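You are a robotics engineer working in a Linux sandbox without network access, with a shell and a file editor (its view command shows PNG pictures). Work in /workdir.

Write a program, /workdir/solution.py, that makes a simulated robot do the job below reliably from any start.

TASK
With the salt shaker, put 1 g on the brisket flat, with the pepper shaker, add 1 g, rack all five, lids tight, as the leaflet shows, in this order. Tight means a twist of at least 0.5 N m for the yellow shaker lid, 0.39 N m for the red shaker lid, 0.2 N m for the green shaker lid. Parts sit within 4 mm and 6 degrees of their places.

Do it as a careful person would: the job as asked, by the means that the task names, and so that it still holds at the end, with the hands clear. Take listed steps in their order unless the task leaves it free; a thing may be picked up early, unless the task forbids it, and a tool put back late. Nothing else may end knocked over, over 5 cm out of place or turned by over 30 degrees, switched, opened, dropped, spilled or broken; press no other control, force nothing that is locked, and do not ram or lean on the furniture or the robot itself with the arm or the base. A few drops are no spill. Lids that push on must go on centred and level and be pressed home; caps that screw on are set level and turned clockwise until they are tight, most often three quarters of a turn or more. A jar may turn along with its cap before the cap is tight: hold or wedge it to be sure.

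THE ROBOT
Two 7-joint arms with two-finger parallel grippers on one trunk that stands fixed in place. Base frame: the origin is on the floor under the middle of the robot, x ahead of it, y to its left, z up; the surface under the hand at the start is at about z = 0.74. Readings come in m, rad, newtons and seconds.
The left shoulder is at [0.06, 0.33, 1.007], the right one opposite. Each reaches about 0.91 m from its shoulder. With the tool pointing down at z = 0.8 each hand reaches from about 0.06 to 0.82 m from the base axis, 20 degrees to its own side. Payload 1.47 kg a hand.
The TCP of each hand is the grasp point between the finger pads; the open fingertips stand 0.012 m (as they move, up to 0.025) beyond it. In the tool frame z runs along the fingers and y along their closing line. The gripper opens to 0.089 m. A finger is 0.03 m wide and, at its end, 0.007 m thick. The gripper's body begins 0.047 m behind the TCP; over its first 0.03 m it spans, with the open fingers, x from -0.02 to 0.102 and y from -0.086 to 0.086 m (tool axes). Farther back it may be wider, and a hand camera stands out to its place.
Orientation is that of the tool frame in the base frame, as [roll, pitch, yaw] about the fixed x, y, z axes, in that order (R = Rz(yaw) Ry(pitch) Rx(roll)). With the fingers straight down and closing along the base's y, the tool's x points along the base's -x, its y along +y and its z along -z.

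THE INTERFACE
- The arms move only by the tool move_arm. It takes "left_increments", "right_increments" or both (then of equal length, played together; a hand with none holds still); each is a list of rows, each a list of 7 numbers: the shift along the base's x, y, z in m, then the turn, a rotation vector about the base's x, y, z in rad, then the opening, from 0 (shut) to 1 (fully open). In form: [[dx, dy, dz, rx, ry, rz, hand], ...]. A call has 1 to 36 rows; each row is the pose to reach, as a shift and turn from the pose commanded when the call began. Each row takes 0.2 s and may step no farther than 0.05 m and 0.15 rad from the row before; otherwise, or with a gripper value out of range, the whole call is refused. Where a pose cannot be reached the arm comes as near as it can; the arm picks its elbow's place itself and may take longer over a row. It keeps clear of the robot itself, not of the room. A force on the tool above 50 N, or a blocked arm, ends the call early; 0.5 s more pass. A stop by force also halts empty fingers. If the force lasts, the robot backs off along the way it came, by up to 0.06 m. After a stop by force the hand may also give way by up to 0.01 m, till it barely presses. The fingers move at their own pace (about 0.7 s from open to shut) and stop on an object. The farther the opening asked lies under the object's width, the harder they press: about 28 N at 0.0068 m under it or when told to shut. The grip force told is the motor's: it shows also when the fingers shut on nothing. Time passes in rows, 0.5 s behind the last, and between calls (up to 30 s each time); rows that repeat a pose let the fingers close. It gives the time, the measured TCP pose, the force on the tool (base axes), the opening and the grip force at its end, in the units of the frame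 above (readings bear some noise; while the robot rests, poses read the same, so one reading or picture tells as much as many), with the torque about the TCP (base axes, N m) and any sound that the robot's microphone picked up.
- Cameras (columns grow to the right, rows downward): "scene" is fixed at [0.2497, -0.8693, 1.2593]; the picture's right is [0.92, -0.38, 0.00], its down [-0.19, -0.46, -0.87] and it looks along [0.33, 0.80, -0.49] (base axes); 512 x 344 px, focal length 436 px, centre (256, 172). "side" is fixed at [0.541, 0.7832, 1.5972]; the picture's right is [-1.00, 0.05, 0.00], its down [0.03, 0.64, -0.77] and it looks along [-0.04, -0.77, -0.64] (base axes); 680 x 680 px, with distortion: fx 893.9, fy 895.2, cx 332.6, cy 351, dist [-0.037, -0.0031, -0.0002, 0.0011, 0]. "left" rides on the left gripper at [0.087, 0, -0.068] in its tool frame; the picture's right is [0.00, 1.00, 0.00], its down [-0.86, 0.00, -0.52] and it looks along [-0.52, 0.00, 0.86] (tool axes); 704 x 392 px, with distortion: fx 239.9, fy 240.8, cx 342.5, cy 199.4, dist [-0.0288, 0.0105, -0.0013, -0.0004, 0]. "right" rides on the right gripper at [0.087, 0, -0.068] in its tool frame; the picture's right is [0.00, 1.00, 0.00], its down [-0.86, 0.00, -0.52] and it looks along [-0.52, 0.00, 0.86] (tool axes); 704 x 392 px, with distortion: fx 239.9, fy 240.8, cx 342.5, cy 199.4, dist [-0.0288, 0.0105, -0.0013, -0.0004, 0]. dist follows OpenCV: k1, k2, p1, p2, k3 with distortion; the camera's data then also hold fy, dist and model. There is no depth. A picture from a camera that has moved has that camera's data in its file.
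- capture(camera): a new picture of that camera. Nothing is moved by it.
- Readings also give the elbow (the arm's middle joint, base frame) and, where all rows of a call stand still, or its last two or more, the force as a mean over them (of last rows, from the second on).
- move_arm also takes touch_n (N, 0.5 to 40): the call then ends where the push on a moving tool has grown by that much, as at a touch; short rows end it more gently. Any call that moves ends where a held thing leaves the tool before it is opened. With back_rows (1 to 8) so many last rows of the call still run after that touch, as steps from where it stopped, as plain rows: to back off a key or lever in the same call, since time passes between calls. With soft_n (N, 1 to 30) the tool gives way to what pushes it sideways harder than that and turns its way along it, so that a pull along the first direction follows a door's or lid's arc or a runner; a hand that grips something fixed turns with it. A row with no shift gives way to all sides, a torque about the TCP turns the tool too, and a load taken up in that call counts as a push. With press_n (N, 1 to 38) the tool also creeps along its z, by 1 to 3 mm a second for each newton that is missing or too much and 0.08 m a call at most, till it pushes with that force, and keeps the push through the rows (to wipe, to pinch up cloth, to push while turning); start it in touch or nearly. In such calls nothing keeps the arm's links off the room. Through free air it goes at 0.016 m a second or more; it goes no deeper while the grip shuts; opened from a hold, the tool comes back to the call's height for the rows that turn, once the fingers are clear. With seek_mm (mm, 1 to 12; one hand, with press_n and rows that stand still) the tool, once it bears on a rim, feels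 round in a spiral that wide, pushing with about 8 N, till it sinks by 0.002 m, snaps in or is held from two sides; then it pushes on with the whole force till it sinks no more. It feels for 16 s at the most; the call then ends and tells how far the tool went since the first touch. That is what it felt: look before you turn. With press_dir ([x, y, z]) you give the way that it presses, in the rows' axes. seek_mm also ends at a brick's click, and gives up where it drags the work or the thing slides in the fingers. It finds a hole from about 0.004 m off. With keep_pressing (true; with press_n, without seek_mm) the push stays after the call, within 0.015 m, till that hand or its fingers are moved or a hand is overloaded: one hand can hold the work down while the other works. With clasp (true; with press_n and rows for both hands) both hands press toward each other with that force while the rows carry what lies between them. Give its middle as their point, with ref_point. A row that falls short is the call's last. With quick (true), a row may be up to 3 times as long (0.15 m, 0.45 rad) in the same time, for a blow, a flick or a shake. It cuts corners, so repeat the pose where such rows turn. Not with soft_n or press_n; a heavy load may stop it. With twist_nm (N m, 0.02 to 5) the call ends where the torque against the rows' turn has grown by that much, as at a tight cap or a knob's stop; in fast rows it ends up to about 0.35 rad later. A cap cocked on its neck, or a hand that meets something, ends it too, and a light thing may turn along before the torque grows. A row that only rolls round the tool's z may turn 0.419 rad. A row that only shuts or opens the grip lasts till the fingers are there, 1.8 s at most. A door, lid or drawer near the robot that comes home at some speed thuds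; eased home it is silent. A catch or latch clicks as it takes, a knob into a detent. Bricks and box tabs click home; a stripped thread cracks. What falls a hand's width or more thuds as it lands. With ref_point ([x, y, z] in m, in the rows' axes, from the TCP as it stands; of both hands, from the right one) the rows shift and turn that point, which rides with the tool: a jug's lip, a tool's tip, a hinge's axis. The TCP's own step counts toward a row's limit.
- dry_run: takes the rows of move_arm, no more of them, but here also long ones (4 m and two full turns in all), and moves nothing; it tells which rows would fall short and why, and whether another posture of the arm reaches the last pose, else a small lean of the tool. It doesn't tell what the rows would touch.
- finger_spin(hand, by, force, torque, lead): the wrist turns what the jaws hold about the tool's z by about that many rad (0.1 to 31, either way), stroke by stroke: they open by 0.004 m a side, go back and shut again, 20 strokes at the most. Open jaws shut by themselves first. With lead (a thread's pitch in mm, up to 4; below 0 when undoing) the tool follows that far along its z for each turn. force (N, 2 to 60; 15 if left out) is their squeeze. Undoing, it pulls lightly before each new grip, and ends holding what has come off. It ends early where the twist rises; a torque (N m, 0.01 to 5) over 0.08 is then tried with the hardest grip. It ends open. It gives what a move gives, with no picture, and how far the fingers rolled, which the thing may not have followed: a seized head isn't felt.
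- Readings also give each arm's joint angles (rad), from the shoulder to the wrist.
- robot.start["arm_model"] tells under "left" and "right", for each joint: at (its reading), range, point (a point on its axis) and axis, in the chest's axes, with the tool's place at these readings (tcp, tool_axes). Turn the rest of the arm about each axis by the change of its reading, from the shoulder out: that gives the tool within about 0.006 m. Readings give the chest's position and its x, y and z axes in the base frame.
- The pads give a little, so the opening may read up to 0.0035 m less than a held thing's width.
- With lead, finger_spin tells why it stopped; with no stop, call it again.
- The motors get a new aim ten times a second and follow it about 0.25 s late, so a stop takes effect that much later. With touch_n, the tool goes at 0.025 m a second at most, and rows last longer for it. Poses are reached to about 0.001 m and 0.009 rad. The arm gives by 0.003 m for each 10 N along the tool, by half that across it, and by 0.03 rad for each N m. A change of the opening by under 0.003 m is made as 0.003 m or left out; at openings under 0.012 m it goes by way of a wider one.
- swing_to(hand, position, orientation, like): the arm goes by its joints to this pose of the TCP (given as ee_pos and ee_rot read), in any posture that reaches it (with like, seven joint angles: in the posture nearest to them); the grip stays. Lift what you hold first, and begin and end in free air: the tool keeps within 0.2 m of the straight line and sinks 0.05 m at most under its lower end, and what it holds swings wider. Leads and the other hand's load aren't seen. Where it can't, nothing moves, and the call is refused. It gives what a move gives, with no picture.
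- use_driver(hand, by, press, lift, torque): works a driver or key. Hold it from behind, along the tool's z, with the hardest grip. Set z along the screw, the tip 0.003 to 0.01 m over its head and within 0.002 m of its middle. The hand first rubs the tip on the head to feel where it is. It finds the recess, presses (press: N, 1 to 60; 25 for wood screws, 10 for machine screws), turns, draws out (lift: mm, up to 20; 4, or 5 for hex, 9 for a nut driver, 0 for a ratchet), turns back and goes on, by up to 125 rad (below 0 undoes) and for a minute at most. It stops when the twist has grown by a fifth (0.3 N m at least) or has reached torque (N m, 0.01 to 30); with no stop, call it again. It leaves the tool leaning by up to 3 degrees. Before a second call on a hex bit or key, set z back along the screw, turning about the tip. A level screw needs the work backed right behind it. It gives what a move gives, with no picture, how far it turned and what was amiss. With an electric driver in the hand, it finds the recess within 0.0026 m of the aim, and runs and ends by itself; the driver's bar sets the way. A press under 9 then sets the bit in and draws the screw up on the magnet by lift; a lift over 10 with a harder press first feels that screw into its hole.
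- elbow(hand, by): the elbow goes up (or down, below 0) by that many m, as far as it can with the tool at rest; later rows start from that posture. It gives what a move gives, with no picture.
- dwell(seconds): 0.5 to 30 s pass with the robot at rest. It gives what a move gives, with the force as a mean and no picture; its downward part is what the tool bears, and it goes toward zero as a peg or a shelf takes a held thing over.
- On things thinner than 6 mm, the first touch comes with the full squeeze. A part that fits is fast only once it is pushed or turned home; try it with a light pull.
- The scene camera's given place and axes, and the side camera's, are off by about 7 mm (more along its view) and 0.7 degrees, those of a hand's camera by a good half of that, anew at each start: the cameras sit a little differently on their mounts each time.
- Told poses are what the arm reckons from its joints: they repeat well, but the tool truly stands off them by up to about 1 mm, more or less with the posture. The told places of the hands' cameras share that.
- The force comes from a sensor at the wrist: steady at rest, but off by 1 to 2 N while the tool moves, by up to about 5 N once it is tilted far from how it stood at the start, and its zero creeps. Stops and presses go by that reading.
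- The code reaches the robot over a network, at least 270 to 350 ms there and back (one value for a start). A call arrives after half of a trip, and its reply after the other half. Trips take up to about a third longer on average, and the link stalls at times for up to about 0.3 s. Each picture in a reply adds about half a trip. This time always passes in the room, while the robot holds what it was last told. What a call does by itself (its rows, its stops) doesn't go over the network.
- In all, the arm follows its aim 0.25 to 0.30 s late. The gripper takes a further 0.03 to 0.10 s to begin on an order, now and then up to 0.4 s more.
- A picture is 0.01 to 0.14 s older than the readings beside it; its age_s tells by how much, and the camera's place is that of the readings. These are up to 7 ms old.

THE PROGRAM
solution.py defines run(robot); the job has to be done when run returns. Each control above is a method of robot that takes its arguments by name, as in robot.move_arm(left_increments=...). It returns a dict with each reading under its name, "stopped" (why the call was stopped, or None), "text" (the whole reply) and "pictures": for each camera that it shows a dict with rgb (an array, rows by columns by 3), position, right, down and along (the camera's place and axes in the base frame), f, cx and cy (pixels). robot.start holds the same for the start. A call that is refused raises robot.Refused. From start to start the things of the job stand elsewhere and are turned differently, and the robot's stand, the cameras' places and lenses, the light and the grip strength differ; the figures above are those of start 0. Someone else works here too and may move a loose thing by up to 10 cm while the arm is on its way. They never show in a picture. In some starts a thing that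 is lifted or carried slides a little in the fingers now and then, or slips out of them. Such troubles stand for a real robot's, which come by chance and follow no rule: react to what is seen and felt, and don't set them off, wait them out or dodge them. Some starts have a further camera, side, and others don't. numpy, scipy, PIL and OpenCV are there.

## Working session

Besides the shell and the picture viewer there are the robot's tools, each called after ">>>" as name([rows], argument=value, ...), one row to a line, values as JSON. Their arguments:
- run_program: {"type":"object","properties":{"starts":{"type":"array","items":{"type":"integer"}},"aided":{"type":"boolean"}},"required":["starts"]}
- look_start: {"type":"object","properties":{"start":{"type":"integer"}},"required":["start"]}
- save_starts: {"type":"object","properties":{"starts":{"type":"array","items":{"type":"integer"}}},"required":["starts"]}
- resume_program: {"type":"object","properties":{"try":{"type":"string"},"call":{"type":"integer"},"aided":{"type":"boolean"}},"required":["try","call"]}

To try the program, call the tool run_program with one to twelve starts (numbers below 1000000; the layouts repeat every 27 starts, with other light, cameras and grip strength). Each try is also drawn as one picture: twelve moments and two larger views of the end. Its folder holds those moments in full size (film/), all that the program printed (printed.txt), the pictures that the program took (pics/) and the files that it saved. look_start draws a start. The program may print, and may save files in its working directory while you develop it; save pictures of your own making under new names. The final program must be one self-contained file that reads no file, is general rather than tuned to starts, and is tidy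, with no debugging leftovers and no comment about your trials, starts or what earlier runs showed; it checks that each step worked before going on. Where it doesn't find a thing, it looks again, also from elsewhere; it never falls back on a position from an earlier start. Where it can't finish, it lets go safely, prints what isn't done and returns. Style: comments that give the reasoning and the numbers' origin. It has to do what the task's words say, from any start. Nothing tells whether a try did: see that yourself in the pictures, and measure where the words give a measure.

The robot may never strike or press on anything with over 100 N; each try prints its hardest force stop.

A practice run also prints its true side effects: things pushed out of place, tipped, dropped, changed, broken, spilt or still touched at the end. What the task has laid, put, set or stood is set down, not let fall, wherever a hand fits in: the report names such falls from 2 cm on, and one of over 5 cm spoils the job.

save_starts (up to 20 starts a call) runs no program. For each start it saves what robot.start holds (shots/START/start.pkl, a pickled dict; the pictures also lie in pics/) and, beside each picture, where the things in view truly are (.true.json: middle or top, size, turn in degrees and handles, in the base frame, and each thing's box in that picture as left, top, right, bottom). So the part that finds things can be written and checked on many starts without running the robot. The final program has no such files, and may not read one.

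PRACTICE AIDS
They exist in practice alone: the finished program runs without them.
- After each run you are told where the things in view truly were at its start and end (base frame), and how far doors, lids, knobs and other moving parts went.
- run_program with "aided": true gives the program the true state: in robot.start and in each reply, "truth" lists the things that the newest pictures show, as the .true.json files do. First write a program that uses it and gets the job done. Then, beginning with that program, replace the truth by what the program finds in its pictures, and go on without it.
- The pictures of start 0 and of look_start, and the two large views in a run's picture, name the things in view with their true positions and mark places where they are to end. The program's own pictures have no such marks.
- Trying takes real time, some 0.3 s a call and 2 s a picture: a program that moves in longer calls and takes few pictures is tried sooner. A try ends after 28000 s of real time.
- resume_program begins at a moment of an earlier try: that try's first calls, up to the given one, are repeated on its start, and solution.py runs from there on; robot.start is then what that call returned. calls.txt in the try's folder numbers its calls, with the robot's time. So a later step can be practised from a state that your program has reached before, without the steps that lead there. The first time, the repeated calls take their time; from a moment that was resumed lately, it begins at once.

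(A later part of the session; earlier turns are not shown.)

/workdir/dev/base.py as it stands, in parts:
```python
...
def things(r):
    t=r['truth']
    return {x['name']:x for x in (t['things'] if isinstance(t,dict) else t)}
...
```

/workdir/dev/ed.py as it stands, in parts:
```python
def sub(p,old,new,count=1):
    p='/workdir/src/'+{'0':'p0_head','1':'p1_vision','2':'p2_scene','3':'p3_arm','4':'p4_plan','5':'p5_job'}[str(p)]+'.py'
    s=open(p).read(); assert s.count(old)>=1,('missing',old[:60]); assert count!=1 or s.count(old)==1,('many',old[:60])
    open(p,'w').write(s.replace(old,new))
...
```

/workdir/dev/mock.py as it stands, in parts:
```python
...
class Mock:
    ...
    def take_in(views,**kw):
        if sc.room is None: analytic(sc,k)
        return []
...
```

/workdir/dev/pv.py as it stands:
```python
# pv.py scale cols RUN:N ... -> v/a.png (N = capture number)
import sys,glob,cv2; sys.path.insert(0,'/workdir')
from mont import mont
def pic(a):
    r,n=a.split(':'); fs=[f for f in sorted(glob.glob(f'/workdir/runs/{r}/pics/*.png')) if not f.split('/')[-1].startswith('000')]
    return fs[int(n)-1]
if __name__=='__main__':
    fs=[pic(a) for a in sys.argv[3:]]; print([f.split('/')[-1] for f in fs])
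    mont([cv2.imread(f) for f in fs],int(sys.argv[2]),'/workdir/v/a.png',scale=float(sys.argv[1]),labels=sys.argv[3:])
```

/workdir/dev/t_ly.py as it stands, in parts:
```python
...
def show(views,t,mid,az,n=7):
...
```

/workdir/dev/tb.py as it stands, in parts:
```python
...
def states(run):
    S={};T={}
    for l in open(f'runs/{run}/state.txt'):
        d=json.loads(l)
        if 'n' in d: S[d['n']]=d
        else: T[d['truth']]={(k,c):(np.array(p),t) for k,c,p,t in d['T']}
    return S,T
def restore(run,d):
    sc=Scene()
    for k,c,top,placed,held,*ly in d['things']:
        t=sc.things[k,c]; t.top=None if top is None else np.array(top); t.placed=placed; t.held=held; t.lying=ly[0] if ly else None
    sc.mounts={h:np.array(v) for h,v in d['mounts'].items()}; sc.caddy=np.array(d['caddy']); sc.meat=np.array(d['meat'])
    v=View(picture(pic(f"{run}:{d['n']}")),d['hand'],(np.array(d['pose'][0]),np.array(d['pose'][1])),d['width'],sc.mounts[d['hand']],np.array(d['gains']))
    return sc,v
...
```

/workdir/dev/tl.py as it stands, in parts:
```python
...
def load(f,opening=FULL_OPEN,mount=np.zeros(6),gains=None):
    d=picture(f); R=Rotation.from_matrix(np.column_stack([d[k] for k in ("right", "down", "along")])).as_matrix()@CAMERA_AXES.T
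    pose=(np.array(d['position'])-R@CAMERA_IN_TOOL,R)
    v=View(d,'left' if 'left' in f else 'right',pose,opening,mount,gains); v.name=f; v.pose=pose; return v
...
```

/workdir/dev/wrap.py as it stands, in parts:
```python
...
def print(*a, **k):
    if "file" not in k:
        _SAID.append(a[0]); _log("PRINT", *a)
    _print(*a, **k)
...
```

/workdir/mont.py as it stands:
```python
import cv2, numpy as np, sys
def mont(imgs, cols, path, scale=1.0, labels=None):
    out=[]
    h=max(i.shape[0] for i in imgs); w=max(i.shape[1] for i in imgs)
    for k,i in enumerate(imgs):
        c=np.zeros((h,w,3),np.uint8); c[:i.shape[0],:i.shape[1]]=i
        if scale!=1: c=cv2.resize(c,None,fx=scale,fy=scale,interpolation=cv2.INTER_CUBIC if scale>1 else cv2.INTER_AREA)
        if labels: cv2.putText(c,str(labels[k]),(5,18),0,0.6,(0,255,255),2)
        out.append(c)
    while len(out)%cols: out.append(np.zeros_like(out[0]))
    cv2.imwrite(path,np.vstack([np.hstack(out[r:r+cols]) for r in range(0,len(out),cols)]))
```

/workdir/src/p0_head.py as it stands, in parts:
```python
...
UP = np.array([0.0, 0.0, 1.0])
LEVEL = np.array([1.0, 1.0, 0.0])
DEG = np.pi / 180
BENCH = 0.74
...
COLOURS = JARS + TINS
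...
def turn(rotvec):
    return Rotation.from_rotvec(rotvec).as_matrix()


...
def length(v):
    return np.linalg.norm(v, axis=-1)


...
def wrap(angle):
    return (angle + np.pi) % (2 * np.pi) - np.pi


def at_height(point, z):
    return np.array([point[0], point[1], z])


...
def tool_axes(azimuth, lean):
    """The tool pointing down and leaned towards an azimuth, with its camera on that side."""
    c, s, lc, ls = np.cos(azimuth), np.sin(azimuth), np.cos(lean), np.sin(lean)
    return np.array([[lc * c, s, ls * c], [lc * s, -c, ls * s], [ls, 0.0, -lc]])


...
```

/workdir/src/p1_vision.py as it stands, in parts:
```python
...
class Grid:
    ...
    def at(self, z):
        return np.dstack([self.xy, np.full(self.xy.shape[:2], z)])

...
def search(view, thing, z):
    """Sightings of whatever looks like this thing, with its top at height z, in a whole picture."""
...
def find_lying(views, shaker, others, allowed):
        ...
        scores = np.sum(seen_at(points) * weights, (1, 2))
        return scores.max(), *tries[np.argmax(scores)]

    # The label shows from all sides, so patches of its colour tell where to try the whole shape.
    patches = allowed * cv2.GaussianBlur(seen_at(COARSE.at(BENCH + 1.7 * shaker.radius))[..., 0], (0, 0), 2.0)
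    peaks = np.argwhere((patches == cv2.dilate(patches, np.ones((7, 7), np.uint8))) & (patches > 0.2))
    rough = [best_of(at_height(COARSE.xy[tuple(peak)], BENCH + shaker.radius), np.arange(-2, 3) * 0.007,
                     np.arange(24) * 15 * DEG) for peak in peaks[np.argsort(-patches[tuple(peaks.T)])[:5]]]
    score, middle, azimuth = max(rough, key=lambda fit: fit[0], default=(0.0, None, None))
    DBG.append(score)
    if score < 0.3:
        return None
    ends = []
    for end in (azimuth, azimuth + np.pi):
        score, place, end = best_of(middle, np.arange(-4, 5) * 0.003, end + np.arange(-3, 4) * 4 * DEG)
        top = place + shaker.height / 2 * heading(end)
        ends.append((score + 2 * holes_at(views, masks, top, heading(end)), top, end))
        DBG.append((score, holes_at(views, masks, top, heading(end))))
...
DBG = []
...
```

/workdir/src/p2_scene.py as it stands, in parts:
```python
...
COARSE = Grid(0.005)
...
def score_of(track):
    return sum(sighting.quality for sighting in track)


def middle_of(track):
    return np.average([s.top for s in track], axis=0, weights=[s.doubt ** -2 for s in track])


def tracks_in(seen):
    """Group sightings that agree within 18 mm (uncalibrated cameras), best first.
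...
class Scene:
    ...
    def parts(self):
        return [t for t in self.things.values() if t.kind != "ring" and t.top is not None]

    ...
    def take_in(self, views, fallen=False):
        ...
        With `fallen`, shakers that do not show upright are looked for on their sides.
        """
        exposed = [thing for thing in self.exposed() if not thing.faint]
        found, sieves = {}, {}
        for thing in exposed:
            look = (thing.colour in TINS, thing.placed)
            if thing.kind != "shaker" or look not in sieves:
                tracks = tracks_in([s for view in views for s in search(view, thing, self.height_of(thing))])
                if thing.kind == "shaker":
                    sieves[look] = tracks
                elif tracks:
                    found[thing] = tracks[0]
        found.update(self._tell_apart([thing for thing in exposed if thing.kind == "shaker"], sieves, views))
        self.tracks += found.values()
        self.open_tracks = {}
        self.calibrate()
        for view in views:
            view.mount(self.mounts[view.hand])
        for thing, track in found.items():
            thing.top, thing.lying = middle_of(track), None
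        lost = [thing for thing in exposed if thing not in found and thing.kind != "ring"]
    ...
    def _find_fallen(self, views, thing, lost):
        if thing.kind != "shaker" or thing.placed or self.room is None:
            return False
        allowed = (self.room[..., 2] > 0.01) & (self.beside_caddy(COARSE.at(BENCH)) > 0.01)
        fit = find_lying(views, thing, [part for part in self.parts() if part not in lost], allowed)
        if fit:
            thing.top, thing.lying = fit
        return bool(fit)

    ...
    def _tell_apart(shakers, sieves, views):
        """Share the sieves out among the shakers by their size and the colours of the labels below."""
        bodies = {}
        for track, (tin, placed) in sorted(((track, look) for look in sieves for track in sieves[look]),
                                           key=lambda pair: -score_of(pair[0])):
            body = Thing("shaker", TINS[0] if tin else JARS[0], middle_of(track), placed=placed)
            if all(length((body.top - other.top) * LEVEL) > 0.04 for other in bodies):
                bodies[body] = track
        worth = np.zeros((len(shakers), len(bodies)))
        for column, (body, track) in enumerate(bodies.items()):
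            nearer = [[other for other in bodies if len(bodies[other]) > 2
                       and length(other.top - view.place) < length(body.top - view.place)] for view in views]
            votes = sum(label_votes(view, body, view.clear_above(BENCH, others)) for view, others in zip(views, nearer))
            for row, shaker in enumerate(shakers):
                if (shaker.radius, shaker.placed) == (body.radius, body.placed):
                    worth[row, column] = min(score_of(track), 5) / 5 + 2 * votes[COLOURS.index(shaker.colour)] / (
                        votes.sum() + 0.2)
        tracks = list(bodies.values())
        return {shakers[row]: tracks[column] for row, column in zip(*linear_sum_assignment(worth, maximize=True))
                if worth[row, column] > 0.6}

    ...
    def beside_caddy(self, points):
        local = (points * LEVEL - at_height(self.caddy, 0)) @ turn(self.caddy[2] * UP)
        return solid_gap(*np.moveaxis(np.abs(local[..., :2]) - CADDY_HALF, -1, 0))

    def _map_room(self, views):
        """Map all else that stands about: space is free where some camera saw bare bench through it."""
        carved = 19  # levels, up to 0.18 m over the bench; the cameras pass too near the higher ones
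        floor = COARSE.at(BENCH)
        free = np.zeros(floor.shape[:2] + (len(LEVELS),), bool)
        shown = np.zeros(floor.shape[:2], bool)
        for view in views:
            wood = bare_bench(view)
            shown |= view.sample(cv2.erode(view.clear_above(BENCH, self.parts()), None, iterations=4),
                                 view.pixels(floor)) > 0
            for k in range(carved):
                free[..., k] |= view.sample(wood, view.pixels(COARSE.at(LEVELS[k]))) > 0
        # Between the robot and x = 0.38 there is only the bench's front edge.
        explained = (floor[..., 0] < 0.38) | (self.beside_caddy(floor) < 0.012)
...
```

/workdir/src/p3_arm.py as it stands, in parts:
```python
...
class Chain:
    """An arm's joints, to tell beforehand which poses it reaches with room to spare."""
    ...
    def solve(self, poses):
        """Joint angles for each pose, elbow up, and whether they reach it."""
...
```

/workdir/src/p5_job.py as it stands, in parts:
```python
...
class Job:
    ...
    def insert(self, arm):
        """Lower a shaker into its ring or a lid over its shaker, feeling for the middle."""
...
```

```bash
cd /workdir; sed -n 169,226p runs/025_start62/log.txt | cut -c1-230; echo; grep -n "take_in" runs/025_start67/log.txt | sed 's/.*caddy/caddy/' | cut -c1-120; grep -n "look" runs/025_start67/log.txt | cut -c1-250
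```

```text
> stand_up paprika shaker t273
> make_room paprika shaker _ t273
< lying_hold Hold(left lean -15 az 259 ret 0.0 cost 0.80) cpu 0.1
< lying_hold Hold(left lean -15 az 259 ret 0.0 cost 0.80) cpu 0.1
  148 move r n2 t291.5 p[520.1,-99.9,1019.9] F[0.1,-0.1,0.3] M[0.02,0.02,0.0] w88.8    
  149 swin r n0 t294.9 p[359.7,-550.1,1060.1] F[0.2,0.0,0.2] M[0.0,0.03,-0.01] w88.8    q[-0.6,-0.37,-0.02,2.14,-0.01,1.37,-0.12]
  150 move r n2 t296.3 p[360.8,-549.4,1060.2] F[0.1,0.1,0.2] M[-0.01,0.02,0.01] w88.8    
  151 swin l n0 t298.9 p[408.8,289.8,983.3] F[0.4,0.1,-0.1] M[-0.01,0.08,0.02] w88.4    q[0.27,-0.41,0.01,2.41,-0.28,1.18,-1.38]
  152 move l n6 t301.1 p[410.3,290.1,827.1] F[0.0,-0.1,-0.3] M[0.02,0.0,0.01] w64.4    
  153 move l n14 t304.8 p[409.3,290.5,774.3] F[0.5,0.2,0.0] M[-0.03,0.07,0.03] w64.4 {'touch_n': 4}   
  154 move l n1 t306.7 p[409.2,290.4,774.4] F[0.6,0.1,-0.1] M[-0.02,0.08,0.04] w43.9    
  155 move l n8 t309.2 p[409.3,289.7,983.6] F[-0.4,0.2,-1.0] M[-0.01,-0.05,-0.01] w43.9    
  156 capture left #40
  look  ye.l[-1,0,1] | load re.s[-7,-33,-49]tilt91 dgrasp[0.0,0.0,0.0] cpu 0.2
> set_down left _ t309
< placing (Hold(left lean 75 az 52 ret 0.0 cost 0.98),_) cpu 0.2
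  158 move l n22 t316.5 p[413.1,166.8,964.5] F[0.6,0.0,-0.4] M[-0.03,0.06,0.06] w43.9    
  159 capture left #41
  look  gr.l[-3,0,1] re.l[-2,-0,1] ye.l[-2,-0,1] ye.r[-2,0,0] | load re.s[-2,-0,-16]tilt2 dgrasp[0.0,0.0,0.0] cpu 0.2
  160 move l n4 t318.9 p[412.9,165.6,862.6] F[0.2,0.4,-0.6] M[-0.02,0.02,0.0] w43.9    
  161 move l n16 t323.0 p[413.1,166.1,790.9] F[0.7,0.6,-0.5] M[-0.04,0.06,0.03] w43.9 {'touch_n': 3}   
  162 move l n7 t325.3 p[412.3,166.2,965.3] F[0.0,0.3,-0.4] M[-0.03,0.03,-0.01] w43.9    
< placing (Hold(left lean 75 az 55 ret 0.0 cost 0.60),_) cpu 0.2
  164 move l n2 t327.2 p[413.8,190.8,964.5] F[0.2,0.1,-0.7] M[0.01,0.01,0.03] w43.9    
  165 capture left #42
  look  gr.l[-3,0,1] re.l[-2,0,1] ye.l[-2,0,1] | load re.s[-1,-1,-16]tilt2 dgrasp[0.0,0.0,0.0] cpu 0.2
  166 move l n4 t329.6 p[413.4,190.1,861.7] F[0.1,0.1,-0.5] M[-0.03,0.03,0.0] w43.9    
  167 move l n16 t333.8 p[414.2,190.4,791.4] F[0.5,0.0,-0.8] M[0.01,0.02,0.07] w43.9 {'touch_n': 3}   
  168 move l n7 t336.2 p[413.1,190.9,964.9] F[0.7,-0.1,-1.1] M[0.06,0.01,0.1] w43.9    
< placing None cpu 0.1
< placing None cpu 0.1
< placing None cpu 0.2
< placing None cpu 0.1
< placing None cpu 0.1
< placing None cpu 0.2
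< placing None cpu 0.1
< placing (Hold(left lean 75 az 59 ret 0.0 cost 0.60),_) cpu 0.1
  170 move l n2 t339.0 p[413.8,215.3,965.0] F[0.7,0.5,-1.0] M[0.01,0.01,0.05] w43.9    
  171 capture left #43
  look  gr.l[-3,0,1] re.l[-2,-0,1] ye.l[-2,-0,1] | load re.s[-1,-1,-16]tilt2 dgrasp[0.0,0.0,0.0] cpu 0.3
  172 move l n4 t341.6 p[414.3,215.1,861.4] F[0.2,0.1,-0.7] M[-0.02,0.02,0.03] w43.9    
  173 move l n16 t345.7 p[414.4,214.6,791.3] F[0.6,0.4,-0.5] M[-0.03,0.05,0.05] w43.9 {'touch_n': 3}   
  174 move l n7 t348.0 p[413.8,216.6,965.1] F[0.7,0.3,-0.8] M[0.01,0.02,0.06] w43.9    
< placing (Hold(left lean 75 az 62 ret 0.0 cost 1.40),_) cpu 0.1
  176 move l n2 t349.9 p[414.4,238.9,964.6] F[0.5,-0.1,-0.7] M[0.01,0.02,0.06] w43.9    
  177 capture left #44
  look  gr.l[-2,-0,1] re.l[-2,-0,1] ye.l[-2,-0,1] | load re.s[-1,-1,-16]tilt2 dgrasp[0.0,0.0,0.0] cpu 0.3
  178 move l n4 t352.3 p[415.1,240.1,861.7] F[0.4,0.1,-0.5] M[-0.02,0.05,0.06] w43.9    
  179 move l n16 t356.5 p[414.4,240.4,791.6] F[0.5,0.4,-0.6] M[-0.04,0.04,0.03] w43.9 {'touch_n': 3}   
  180 move l n7 t358.9 p[414.9,240.2,964.9] F[0.5,0.5,-0.9] M[0.02,0.01,0.03] w43.9    
< placing (Hold(left lean 75 az 82 ret 0.0 cost 2.86),_) cpu 0.1
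  182 move l n6 t361.5 p[593.9,238.1,964.8] F[0.1,0.3,-1.0] M[0.02,0.0,0.02] w43.9    
  183 capture left #45
  look   | load re.s[-0,-2,-17]tilt2 dgrasp[0.0,0.0,0.0] cpu 0.2
  184 move l n4 t363.9 p[593.3,238.7,861.6] F[0.3,0.3,-0.9] M[0.04,0.01,0.05] w43.9    
  185 move l n16 t368.0 p[595.2,236.8,795.3] F[0.3,0.4,-0.8] M[0.0,0.02,0.05] w43.9 {'touch_n': 3}  ['the left wrist leant on something, up to 13 N'] 
  186 move l n7 t370.4 p[591.0,240.9,961.3] F[0.2,0.2,-0.7] M[-0.01,0.02,0.01] w43.9   ['the left wrist leant on something, up to 13 N'] 
! set_down: found no place to stand the paprika shaker

caddy [ 0.66215187 -0.19995954 -1.24656805] meat [ 0.61950452 -0.47115737  0.78      ] mounts {'left': '[0.2,0.9,0.1,-1.
caddy [ 0.67563531 -0.22709891 -1.24859023] meat [ 0.61936017 -0.47057042  0.78      ] mounts {'left': '[0.2,1.1,0.0,-0.
caddy [ 0.67567659 -0.22710668 -1.2492915 ] meat [ 0.62305439 -0.46951112  0.78      ] mounts {'left': '[0.2,1.3,0.0,-0.
43:  look  gr.l[1,-0,0] ye.l[0,-2,0] bl.l[1,-1,0] wh.l[2,-1,1] gr.r[2,-0,0] re.r[2,-0,0] ye.r[1,-0,0] bl.r[2,-1,0] wh.r[2,-1,0] gr.s[2,0,-0] re.s[2,-1,-0] bl.s[2,-0,0] wh.s[2,-1,1]  cpu 0.2
46:  look  wh.l[1,-1,1] gr.r[3,0,0] re.r[2,0,0] ye.r[1,0,0] bl.r[2,-1,0] wh.r[1,-1,0] re.s[2,-1,-0] bl.s[2,-0,0]  cpu 0.1
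52:  look  gr.l[1,0,0] ye.l[0,-1,0] bl.l[1,-1,0] wh.l[2,-1,1] gr.r[2,-0,0] re.r[2,-0,0] ye.r[1,0,0] gr.s[2,0,-0] wh.s[2,-1,1] | load bl.s[2,-0,0]tilt1 dgrasp[0.3,1.3,0.6] cpu 0.2
69:  look  gr.r[0,-0,0] re.r[-1,-0,0] ye.r[-1,-0,0] bl.r[0,-0,0] wh.r[-1,-1,0] gr.s[-1,1,-0] re.s[1,-1,-0]  cpu 0.2
72:  look  gr.l[-2,1,0] gr.r[0,0,0] re.r[-1,0,0] ye.r[-1,0,0] bl.r[-0,1,0] wh.r[-0,-1,0] gr.s[-0,1,-0] wh.s[-0,-1,1]  cpu 0.2
78:  look MOVED gr.r[1,1,0] re.s[1,-1,-0] wh.s[-0,-1,1] | load gr.s[-1,2,0]tilt1 dgrasp[-0.2,0.2,-0.5] cpu 0.4
186:  look  wh.l[-1,1,0] ye.r[-2,2,0] wh.r[-1,2,0] wh.s[0,-0,1] | load gr.s[14,51,-49]tilt91 dgrasp[0.1,1.2,0.2] cpu 0.2
191:  look  gr.l[0,0,1] re.l[0,0,1] ye.l[-0,-0,1] ye.r[0,-0,0] bl.r[1,0,0] wh.r[0,-1,0] | load gr.s[-0,-2,2]tilt1 dgrasp[-0.2,0.3,-0.5] cpu 0.2
```

```bash
cd /workdir; sed -n 64,84p runs/025_start67/log.txt | cut -c1-200; grep -l "leant" runs/02[3-5]*/log.txt; grep -h "leant" runs/02[3-5]*/log.txt | cut -c1-220 | head; grep -n -B3 -A3 MOVED runs/023*/log.txt | grep -c MOVED
```

```text
  53 move l n2 t108.5 p[359.8,550.0,1060.2] F[-0.2,-0.5,0.1] M[0.06,-0.02,0.0] w88.8    
  54 swin l n0 t111.7 p[600.0,-18.8,999.9] F[0.4,0.8,-5.5] M[-0.81,-0.25,-0.1] w88.8    q[0.36,0.29,-0.0,1.91,1.5,0.86,-2.04]
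  55 move l n3 t113.1 p[621.1,-16.9,965.1] F[0.5,0.5,-5.4] M[-0.78,-0.24,-0.12] w88.8    
  56 move l n2 t114.4 p[621.3,-19.4,965.2] F[0.2,0.6,-5.1] M[-0.75,-0.24,-0.08] w88.8    
  57 capture left #15
  look  gr.r[0,-0,0] re.r[-1,-0,0] ye.r[-1,-0,0] bl.r[0,-0,0] wh.r[-1,-1,0] gr.s[-1,1,-0] re.s[1,-1,-0]  cpu 0.2
  58 move l n4 t116.7 p[618.7,-17.7,856.8] F[0.2,0.7,-5.6] M[-0.82,-0.26,-0.07] w58.0    
  59 capture left #16
  look  gr.l[-2,1,0] gr.r[0,0,0] re.r[-1,0,0] ye.r[-1,0,0] bl.r[-0,1,0] wh.r[-0,-1,0] gr.s[-0,1,-0] wh.s[-0,-1,1]  cpu 0.2
  60 move l n13 t120.8 p[619.1,-17.8,798.1] F[0.4,0.5,-5.3] M[-0.77,-0.25,-0.07] w58.0 {'touch_n': 4}   
< reach_for Hold(left lean 65 az -77 ret 0.0 cost 0.42) cpu 0.9
  61 move l n1 t122.7 p[619.1,-17.7,798.3] F[0.4,0.6,-5.5] M[-0.8,-0.25,-0.09] w44.1    
  62 move l n7 t124.9 p[618.8,-18.5,965.5] F[0.4,1.1,-5.9] M[-0.81,-0.25,-0.12] w44.1    
  63 capture left #17
  look MOVED gr.r[1,1,0] re.s[1,-1,-0] wh.s[-0,-1,1] | load gr.s[-1,2,0]tilt1 dgrasp[-0.2,0.2,-0.5] cpu 0.4
< take left cpu 1.2
  65 move l n27 t132.4 p[371.6,-8.0,829.7] F[-1.4,1.0,-1.4] M[-0.19,-0.22,0.11] w44.1    
  66 move l n13 t135.9 p[373.2,-8.5,772.3] F[-0.8,0.9,-1.5] M[-0.18,-0.14,0.06] w44.1 {'touch_n': 3}   
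  67 move l n1 t137.1 p[373.2,-8.6,772.5] F[-0.8,1.0,-1.0] M[-0.21,-0.13,0.07] w58.0    
  68 move l n8 t139.6 p[371.5,-8.3,978.4] F[-0.8,1.2,-0.5] M[-0.21,-0.16,0.07] w58.0    
LAID thyme shaker [383.2,31.8,766.0] 75
runs/025_start62/log.txt
  185 move l n16 t368.0 p[595.2,236.8,795.3] F[0.3,0.4,-0.8] M[0.0,0.02,0.05] w43.9 {'touch_n': 3}  ['the left wrist leant on something, up to 13 N'] 
  186 move l n7 t370.4 p[591.0,240.9,961.3] F[0.2,0.2,-0.7] M[-0.01,0.02,0.01] w43.9   ['the left wrist leant on something, up to 13 N'] 
  191 move l n16 t379.0 p[594.9,236.9,792.2] F[0.2,0.4,-0.3] M[-0.07,0.03,0.03] w43.9 {'touch_n': 3}  ['the left wrist leant on something, up to 7 N'] 
  192 move l n7 t381.4 p[591.4,240.6,963.7] F[0.1,0.2,-1.0] M[0.03,0.01,0.02] w43.9   ['the left wrist leant on something, up to 7 N'] 
  215 move l n16 t423.8 p[595.8,262.1,797.4] F[0.5,0.2,-0.7] M[0.0,0.02,0.08] w43.9 {'touch_n': 3}  ['the left wrist leant on something, up to 20 N'] 
  216 move l n7 t426.2 p[591.4,265.2,959.1] F[0.1,0.5,-1.1] M[0.04,0.01,0.02] w43.9   ['the left wrist leant on something, up to 20 N'] 
  221 move l n16 t434.8 p[643.2,264.4,798.5] F[0.0,0.2,-0.7] M[0.0,0.01,0.01] w43.9 {'touch_n': 3}  ['the left wrist leant on something, up to 22 N'] 
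  222 move l n7 t437.1 p[638.6,264.3,958.2] F[0.3,0.6,-0.6] M[-0.03,0.03,0.02] w43.9   ['the left wrist leant on something, up to 22 N'] 
  263 move l n16 t515.1 p[594.3,238.1,792.0] F[0.4,0.1,-0.5] M[-0.02,0.03,0.06] w43.9 {'touch_n': 3}  ['the left wrist leant on something, up to 5 N'] 
  264 move l n7 t517.5 p[592.2,239.9,964.6] F[0.6,-0.1,-1.1] M[0.06,0.02,0.08] w43.9   ['the left wrist leant on something, up to 5 N'] 
0
```

```bash
cd /workdir; cat dev/tl.py | head -60; cat > dev/t_w.py <<'E'
exec(open('/workdir/dev/tb.py').read())
import pickle
st=pickle.load(open(sorted(glob.glob('shots/*/start.pkl'))[0],'rb'))
ch=Chain(st['arm_model']['left'],np.array(st['chest position']))
def pts(j):
    spin,shift=np.eye(3),np.zeros(3); out=[];ax=[]
    for p,a,ang in zip(ch.points,ch.axes,j-ch.rest):
        out.append(spin@p+shift); ax.append(spin@a); spin=spin@turn(ang*a); shift=out[-1]-spin@p
    return np.array(out),np.array(ax)
for P,az,lean in (((.595,.237,.795),82,75),((.595,.262,.797),82,75),((.643,.264,.798),79,75),((.414,.24,.791),62,75),((.619,-.018,.798),-77,65)):
    pose=(np.array(P),tool_axes(az*DEG,lean*DEG)); j,ok=ch.solve([pose]); p,a=pts(j[0]); print(j.round(2),ok); print(p[3:].round(3)); print(a[4:].round(2)); print('tool',((p[3:]-pose[0])@pose[1]).round(3).tolist())
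E
python3 dev/t_w.py; grep -A12 "leant" runs/025_start62/log.txt | grep placing; tail -1 runs/025_start62/state.txt | cut -c1-900
```

```text
import sys,json,glob,time,os,pickle
sys.path.insert(0,'/workdir'); os.chdir('/workdir')
for f in sorted(glob.glob('src/p*.py')): exec(compile(open(f).read(),f,'exec'))
from lay import truth
from mont import mont
np.set_printoptions(precision=4,suppress=True,linewidth=180)
CAMERA_IN_TOOL = np.array([0.087, 0.0, -0.068])
CAMERA_AXES = np.array([[0.0, -0.8555, -0.5178], [1.0, 0.0, 0.0], [0.0, -0.5178, 0.8555]])
def picture(f):
    d=json.load(open(f[:-4]+'.json')); d['rgb']=cv2.imread(f)[...,::-1].copy(); return d
def load(f,opening=FULL_OPEN,mount=np.zeros(6),gains=None):
    d=picture(f); R=Rotation.from_matrix(np.column_stack([d[k] for k in ("right", "down", "along")])).as_matrix()@CAMERA_AXES.T
    pose=(np.array(d['position'])-R@CAMERA_IN_TOOL,R)
    v=View(d,'left' if 'left' in f else 'right',pose,opening,mount,gains); v.name=f; v.pose=pose; return v
def true_parts(s):
    T=truth(s%27); out={}
    t=T['spice caddy']; cad=np.array([*t['centre'][:2],np.radians(t['yaw'])])
    for c in COLOURS:
        out['lid',c]=np.array(T[c+' shaker lid']['centre'][:2]); out['shaker',c]=np.array(T[SPICE[c]+' shaker']['centre'][:2]); out['ring',c]=ring_top(cad,c)[:2]
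    out['caddy']=cad; out['meat']=np.array(T['brisket flat']['centre'][:2])
    return out
def room_picture(sc):
    solid=sc.room<0; h=np.where(solid.any(-1),(solid*np.arange(1,len(LEVELS)+1)).max(-1),0)
    im=cv2.applyColorMap(np.uint8(np.clip(h*10,0,255)),cv2.COLORMAP_JET); im[h==0]=230
    im=cv2.resize(im,None,fx=3,fy=3,interpolation=cv2.INTER_NEAREST)
    for t in sc.things.values():
        i,j=COARSE.cells(t.top); cv2.circle(im,(int(j*3+1),int(i*3+1)),int(t.radius/0.005*3),{'red':(0,0,255),'green':(0,160,0),'yellow':(0,200,255),'black':(0,0,0),'white':(150,150,150)}[t.colour],-1 if t.kind=='shaker' else 2 if t.kind=='lid' else 1)
    i,j=COARSE.cells(sc.meat); cv2.circle(im,(int(j*3),int(i*3)),6,(255,0,255),-1)
    return im[::-1,::-1].copy()
def report(sc,s):
    TP=true_parts(s)
    e=np.array([(t.top[:2]-TP[k])*1e3 for k,t in sc.things.items()])
    print(s,'mean err',e.mean(0).round(1),'worst',length(e).max().round(1),'meat',((sc.meat[:2]-TP['meat'])*1e3).round(),'yaw',(wrap(sc.caddy[2]-TP['caddy'][2])/DEG).round(1),'n',[len(t) for t in sc.tracks])
sys.path.insert(0,'/workdir/dev')
from pv import pic
def draw_fit(view,thing,top,axis=UP,mask=None,size=70,zoom=4,reach=3.0):
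    mask=view.clear if mask is None else mask
    c=view.pixels(top); half=int(max(size,1.6*length(view.pixels(top+thing.radius*spokes(8))-c).max())); zoom=max(1,int(round(size*zoom/half)))
    im=np.uint8(np.clip(view.rgb,0,255))[...,::-1]; M=np.float32([[zoom,0,zoom*(half-c[0])],[0,zoom,zoom*(half-c[1])]])
    im=cv2.warpAffine(im,M,(2*half*zoom,2*half*zoom),flags=cv2.INTER_CUBIC); P=lambda p:tuple(np.rint(M@[*p,1]).astype(int))
    offsets,outward,mixes=outline_of(view,thing,top,axis)
    if len(offsets):
        edge,normal,found=view.edges(top+offsets,outward,axis,mixes,reach); vis=view.sample(mask,view.pixels(top+offsets))>0
        for p,e,f,v in zip(view.pixels(top+offsets),edge,found,vis):
            cv2.circle(im,P(p),1,(255,0,0) if v else (128,128,128),-1)
            if f and v: cv2.circle(im,P(e),2,(0,255,0) if length(e-p)<1 else (0,0,255),1)
    return cv2.resize(im,(2*size*4,2*size*4),interpolation=cv2.INTER_AREA)
[[ 0.59  0.97  0.    1.46 -1.06  1.65  2.52]] [ True]
[[0.286 0.179 1.129]
 [0.52  0.023 0.918]
 [0.52  0.023 0.918]
 [0.575 0.094 0.834]]
[[-0.54  0.36  0.76]
 [ 0.82  0.04  0.57]
 [-0.13 -0.96  0.26]]
tool [[0.296, -0.298, -0.183], [0.062, -0.045, -0.247], [0.062, -0.045, -0.247], [-0.0, -0.0, -0.15]]
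[[ 0.55  0.93  0.    1.54 -1.09  1.61  2.53]] [ True]
[[0.287 0.191 1.14 ]
 [0.521 0.048 0.921]
 [0.521 0.048 0.921]
 [0.575 0.119 0.836]]
[[-0.53  0.33  0.78]
 [ 0.83  0.03  0.55]
 [-0.13 -0.96  0.26]]
tool [[0.302, -0.295, -0.198], [0.062, -0.044, -0.247], [0.062, -0.044, -0.247], [-0.0, -0.0, -0.15]]
[[ 0.51  1.01  0.    1.39 -1.16  1.59  2.45]] [ True]
[[0.301 0.195 1.118]
 [0.553 0.054 0.918]
 [0.553 0.054 0.918]
 [0.615 0.122 0.837]]
[[-0.59  0.33  0.74]
 [ 0.79  0.02  0.62]
 [-0.18 -0.95  0.26]]
tool [[0.275, -0.323, -0.211], [0.058, -0.049, -0.247], [0.058, -0.049, -0.247], [-0.0, -0.0, -0.15]]
[[ 0.9   0.53 -0.03  2.34 -1.13  1.41  2.85]] [False]
[[0.181 0.181 1.234]
 [0.293 0.056 0.926]
 [0.293 0.056 0.926]
 [0.346 0.112 0.83 ]]
[[-0.19  0.2   0.96]
 [ 0.88 -0.39  0.25]
 [-0.45 -0.85  0.26]]
tool [[0.386, -0.177, -0.271], [0.073, -0.02, -0.247], [0.073, -0.02, -0.247], [-0.0, -0.0, -0.15]]
[[ 0.33  0.73  0.01  1.79  1.76  0.89 -2.46]] [ True]
[[0.282 0.253 1.19 ]
 [0.528 0.165 0.956]
 [0.528 0.165 0.956]
 [0.589 0.114 0.861]]
[[-0.55  0.2   0.82]
 [-0.82  0.08 -0.57]
 [-0.2   0.88  0.42]]
tool [[0.212, 0.268, -0.474], [0.059, 0.048, -0.247], [0.059, 0.048, -0.247], [-0.0, -0.0, -0.15]]
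< placing (Hold(left lean 75 az 82 ret 0.0 cost 2.86),_) cpu 0.2
< placing (Hold(left lean 75 az 82 ret 0.0 cost 2.86),_) cpu 0.1
< placing (Hold(left lean 75 az 99 ret 0.0 cost 2.54),_) cpu 0.2
< placing (Hold(left lean 75 az 70 ret 0.0 cost 1.81),_) cpu 0.2
< placing (Hold(left lean 75 az 72 ret 0.0 cost 1.18),_) cpu 0.2
< placing None cpu 0.1
< placing (Hold(left lean 75 az 94 ret 0.0 cost 1.31),_) cpu 0.1
< placing (Hold(left lean 75 az 59 ret 0.0 cost 0.60),_) cpu 0.1
< placing None cpu 0.2
{"truth": 64, "T": [["shaker", "white", [0.381, -0.12, 0.8345], 0], ["shaker", "black", [0.502, 0.267, 0.8125], 91], ["ring", "green", [0.7220676819514514, -0.18435764493488774, 0.774], 0], ["ring", "red", [0.7298027882332578, -0.11076302467763553, 0.774], 0], ["ring", "yellow", [0.7375378945150642, -0.03716840442038331, 0.774], 0], ["ring", "black", [0.6540160732360359, -0.1430178511370954, 0.774], 0], ["ring", "white", [0.6623783502974482, -0.06345609950763353, 0.774], 0], ["shaker", "yellow", [0.464, 0.057, 0.8400000000000001], 0], ["shaker", "red", [0.421, 0.251, 1.019], 1], ["shaker", "green", [0.819, 0.167, 0.8400000000000001], 0], ["lid", "white", [0.548, 0.058, 0.7565], 0], ["lid", "black", [0.562, 0.16, 0.7565], 0], ["lid", "yellow", [0.71, 0.234, 0.7565], 0], ["lid", "red", [0.657, 0.145, 0.7565], 0], ["lid", "green", [0.753, 0.081, 0.7565], 0]]}
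```

```bash
cd /workdir; cat dev/ed.py; cat > dev/t_fs.py <<'E'
exec(open('/workdir/dev/tb.py').read())
def second(run):
    S,T=states(run)
    L=open(f'runs/{run}/log.txt').read().split('\n')
    i0=[i for i,l in enumerate(L) if 'Trouble: test' in l][0]
    ns=[int(l.split('#')[1]) for l in L[i0:] if 'capture' in l and '#' in l][:22]
    sc=restore(run,S[ns[0]])[0]
    TT={}
    for n in ns: TT.update(T[n])
    return sc,[restore(run,S[n])[1] for n in ns],TT
if __name__=='__main__':
  for s in sys.argv[1:]:
    run=f'025_start{s}'; sc,views,TT=second(run)
    for c in ('red','white'):
        t=sc.things['shaker',c]
        for vs in (views[:11],views):
            tr=tracks_in([x for v in vs for x in search(v,t,BENCH+t.height)])
            out=[]
            for k in tr:
                m=middle_of(k); d=min((length((m-p)*LEVEL),key) for key,(p,tilt) in TT.items() if key[0]=='shaker' and tilt<5)
                out.append((d[1][1] if d[0]<0.01 else 'FALSE'+('-caddy' if sc.beside_caddy(m)<0 else str(m[:2].round(2))),len(k),round(float(score_of(k)),1)))
            print(s,c,len(vs),out)
E
python3 dev/t_fs.py 55 59 62 63 65 67
```

```text
def sub(p,old,new,count=1):
    p='/workdir/src/'+{'0':'p0_head','1':'p1_vision','2':'p2_scene','3':'p3_arm','4':'p4_plan','5':'p5_job'}[str(p)]+'.py'
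    s=open(p).read(); assert s.count(old)>=1,('missing',old[:60]); assert count!=1 or s.count(old)==1,('many',old[:60])
    open(p,'w').write(s.replace(old,new))
def cut(p,a,b,new):
    p='/workdir/src/'+{'0':'p0_head','1':'p1_vision','2':'p2_scene','3':'p3_arm','4':'p4_plan','5':'p5_job'}[str(p)]+'.py'
    s=open(p).read(); assert s.count(a)==1,('a',s.count(a),a); i=s.index(a); j=s.index(b,i) if b else len(s)
    open(p,'w').write(s[:i]+new+s[j:])
55 red 11 [('red', 7, 6.8), ('green', 5, 5.0), ('FALSE-caddy', 2, 1.6)]
55 red 22 [('red', 17, 16.7), ('green', 9, 9.0), ('white', 5, 4.1), ('FALSE[0.61 0.03]', 3, 2.5)]
55 white 11 [('white', 8, 7.6), ('red', 2, 1.7), ('green', 2, 1.4)]
55 white 22 [('white', 17, 15.7), ('red', 6, 4.9), ('green', 3, 2.2), ('FALSE-caddy', 2, 2.0), ('FALSE[0.59 0.05]', 2, 1.6)]
59 red 11 [('yellow', 7, 7.0), ('green', 5, 4.8), ('FALSE-caddy', 2, 2.0)]
59 red 22 [('yellow', 15, 14.8), ('green', 11, 10.8), ('white', 5, 4.7), ('FALSE-caddy', 3, 2.5), ('FALSE-caddy', 2, 2.0)]
59 white 11 [('white', 10, 10.0)]
59 white 22 [('white', 19, 18.8), ('yellow', 3, 2.8), ('green', 3, 2.4), ('FALSE-caddy', 2, 2.0), ('FALSE-caddy', 2, 1.9), ('FALSE-caddy', 2, 1.9)]
62 red 11 [('yellow', 6, 5.4), ('green', 5, 5.0), ('FALSE-caddy', 2, 2.0)]
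62 red 22 [('yellow', 13, 12.4), ('green', 10, 9.6), ('FALSE-caddy', 3, 3.0), ('white', 3, 2.9)]
62 white 11 [('white', 6, 5.8), ('yellow', 2, 1.6), ('green', 2, 1.5)]
62 white 22 [('white', 13, 12.3), ('yellow', 6, 5.4), ('green', 5, 3.8), ('FALSE-caddy', 4, 3.8), ('FALSE-caddy', 2, 2.0)]
63 red 11 [('red', 6, 6.0), ('green', 3, 2.8), ('white', 2, 2.0)]
63 red 22 [('red', 12, 12.0), ('green', 6, 5.8), ('white', 6, 5.3), ('FALSE-caddy', 2, 1.9)]
63 white 11 [('white', 7, 6.8)]
63 white 22 [('white', 17, 16.8), ('red', 5, 4.1), ('green', 4, 3.3), ('FALSE-caddy', 3, 2.9), ('FALSE-caddy', 2, 2.0), ('FALSE-caddy', 2, 1.7)]
65 red 11 [('yellow', 10, 9.9), ('green', 4, 4.0), ('FALSE-caddy', 2, 2.0), ('white', 2, 1.8)]
65 red 22 [('yellow', 20, 19.9), ('green', 8, 8.0), ('white', 6, 5.3), ('FALSE-caddy', 3, 2.7)]
65 white 11 [('white', 7, 6.8)]
65 white 22 [('white', 17, 16.7), ('yellow', 3, 2.8), ('FALSE-caddy', 2, 2.0)]
67 red 11 [('yellow', 7, 7.0), ('red', 4, 4.0)]
67 red 22 [('yellow', 16, 15.5), ('red', 10, 9.7), ('white', 2, 2.0)]
67 white 11 [('white', 7, 6.2), ('yellow', 2, 1.7)]
67 white 22 [('white', 16, 15.1), ('yellow', 5, 4.4), ('red', 4, 3.3), ('FALSE-caddy', 2, 2.0)]
```

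```bash
cd /workdir; python3 - <<'E'
import sys; sys.path.insert(0,'dev')
from ed import *
sub(2,'''                if thing.kind == "shaker":
                    sieves[look] = tracks
''','''                if thing.kind == "shaker":
                    # From some sides an empty ring passes for a sieve.
                    sieves[look] = [track for track in tracks if thing.placed or self.caddy is None
                                    or self.beside_caddy(middle_of(track)) > 0]
''')
sub(2,'''                    worth[row, column] = min(score_of(track), 5) / 5 + 2 * votes[COLOURS.index(shaker.colour)] / (
                        votes.sum() + 0.2)
''','''                    share = votes[COLOURS.index(shaker.colour)] / (votes.sum() + 0.2)
                    worth[row, column] = min(2.4 * score_of(track) / len(views), 1) + 2 * share
''')
sub(2,'''        allowed = (self.room[..., 2] > 0.01) & (self.beside_caddy(COARSE.at(BENCH)) > 0.01)
''','''        floor = COARSE.at(BENCH)
        allowed = (self.room[..., 2] > 0.01) & (self.beside_caddy(floor) > 0.01) & (length(floor - thing.top) < 0.3)
''')
sub(1,'''    score, middle, azimuth = max(rough, key=lambda fit: fit[0], default=(0.0, None, None))
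''','''    score, middle, azimuth = max(rough, key=lambda fit: fit[0] - 0.4 * length(fit[1] - shaker.top),
                                 default=(0.0, None, None))
''')
E
cat > dev/t_ly2.py <<'E'
__name__='x'
exec(open('/workdir/dev/t_fs.py').read())
exec(open('/workdir/dev/t_ly.py').read())
ims=[]
for s in sys.argv[1:]:
    run=f'025_start{s}'; sc,views,TT=second(run)
    sc.room=np.ones(COARSE.xy.shape[:2]+(36,),np.float32); fl=COARSE.at(BENCH)
    sc.room[(length((fl-sc.meat)*LEVEL)<0.17)|(fl[...,0]>0.88)]=0
    ly=[t for t in sc.parts() if t.lying is not None]; laid={t:t.lying for t in ly}
    for t in ly: t.top=at_height(t.top,BENCH+t.height); t.lying=None
    DBG.clear(); m=sc.take_in(views,fallen=True)
    print(s,m,[np.round(x,2).tolist() for x in DBG])
    for t in ly:
        if t.lying is None: print('  NOT LYING',t.name,t.top); continue
        true=TT['shaker',t.colour][0]-t.height/2*UP; mid=t.top-t.height/2*t.axis; e=mid-true
        print('  ',t.name,'true',true,'along',round(e@t.axis*1e3),'across',round(e@np.cross(UP,t.axis)*1e3),'az',round(wrap(t.lying-laid[t])/DEG))
        ims+=show(views[::2],t,mid,t.lying,n=5)
cv2.imwrite('v/a.png',np.vstack([np.hstack(ims[i:i+10]) for i in range(0,len(ims)-9,10)]))
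E
python3 dev/t_ly2.py 55 59 62 63 65 67
```

```text
55 [] [0.5, [0.53, 0.04], [0.45, 0.03], 0.6, [0.61, 0.08], [0.64, 0.16]]
   garlic shaker true [0.518 0.189 0.762] along 0 across 1 az -3
   pepper shaker true [ 0.461 -0.151  0.765] along 2 across 2 az 3
59 [] [0.44, [0.47, 0.07], [0.42, 0.36], 0.42, [0.42, 0.04], [0.42, 0.23]]
   paprika shaker true [ 0.46  -0.155  0.762] along -17 across 3 az 3
   pepper shaker true [0.341 0.13  0.765] along -107 across -64 az -92
62 [] [0.44, [0.45, 0.04], [0.37, 0.32], 0.62, [0.62, 0.26], [0.6, 0.04]]
   paprika shaker true [0.407 0.287 0.762] along -17 across 2 az 1
   pepper shaker true [0.502 0.267 0.765] along 2 across 5 az -1
63 [] [0.5, [0.51, 0.09], [0.44, 0.04], 0.55, [0.55, 0.19], [0.52, 0.04]]
   garlic shaker true [0.421 0.115 0.762] along 0 across 1 az 1
   pepper shaker true [ 0.338 -0.133  0.765] along 1 across 3 az 5
65 [] [0.42, [0.43, 0.04], [0.44, 0.15], 0.58, [0.59, 0.04], [0.63, 0.16]]
   paprika shaker true [0.532 0.207 0.762] along -1 across -3 az -1
   pepper shaker true [0.434 0.254 0.765] along 1 across -4 az 0
67 [] [0.44, [0.47, 0.08], [0.44, 0.02], 0.61, [0.62, 0.16], [0.59, 0.04]]
   thyme shaker true [ 0.374 -0.017  0.762] along 1 across -5 az 0
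   pepper shaker true [0.338 0.214 0.765] along 1 across -4 az -5
```

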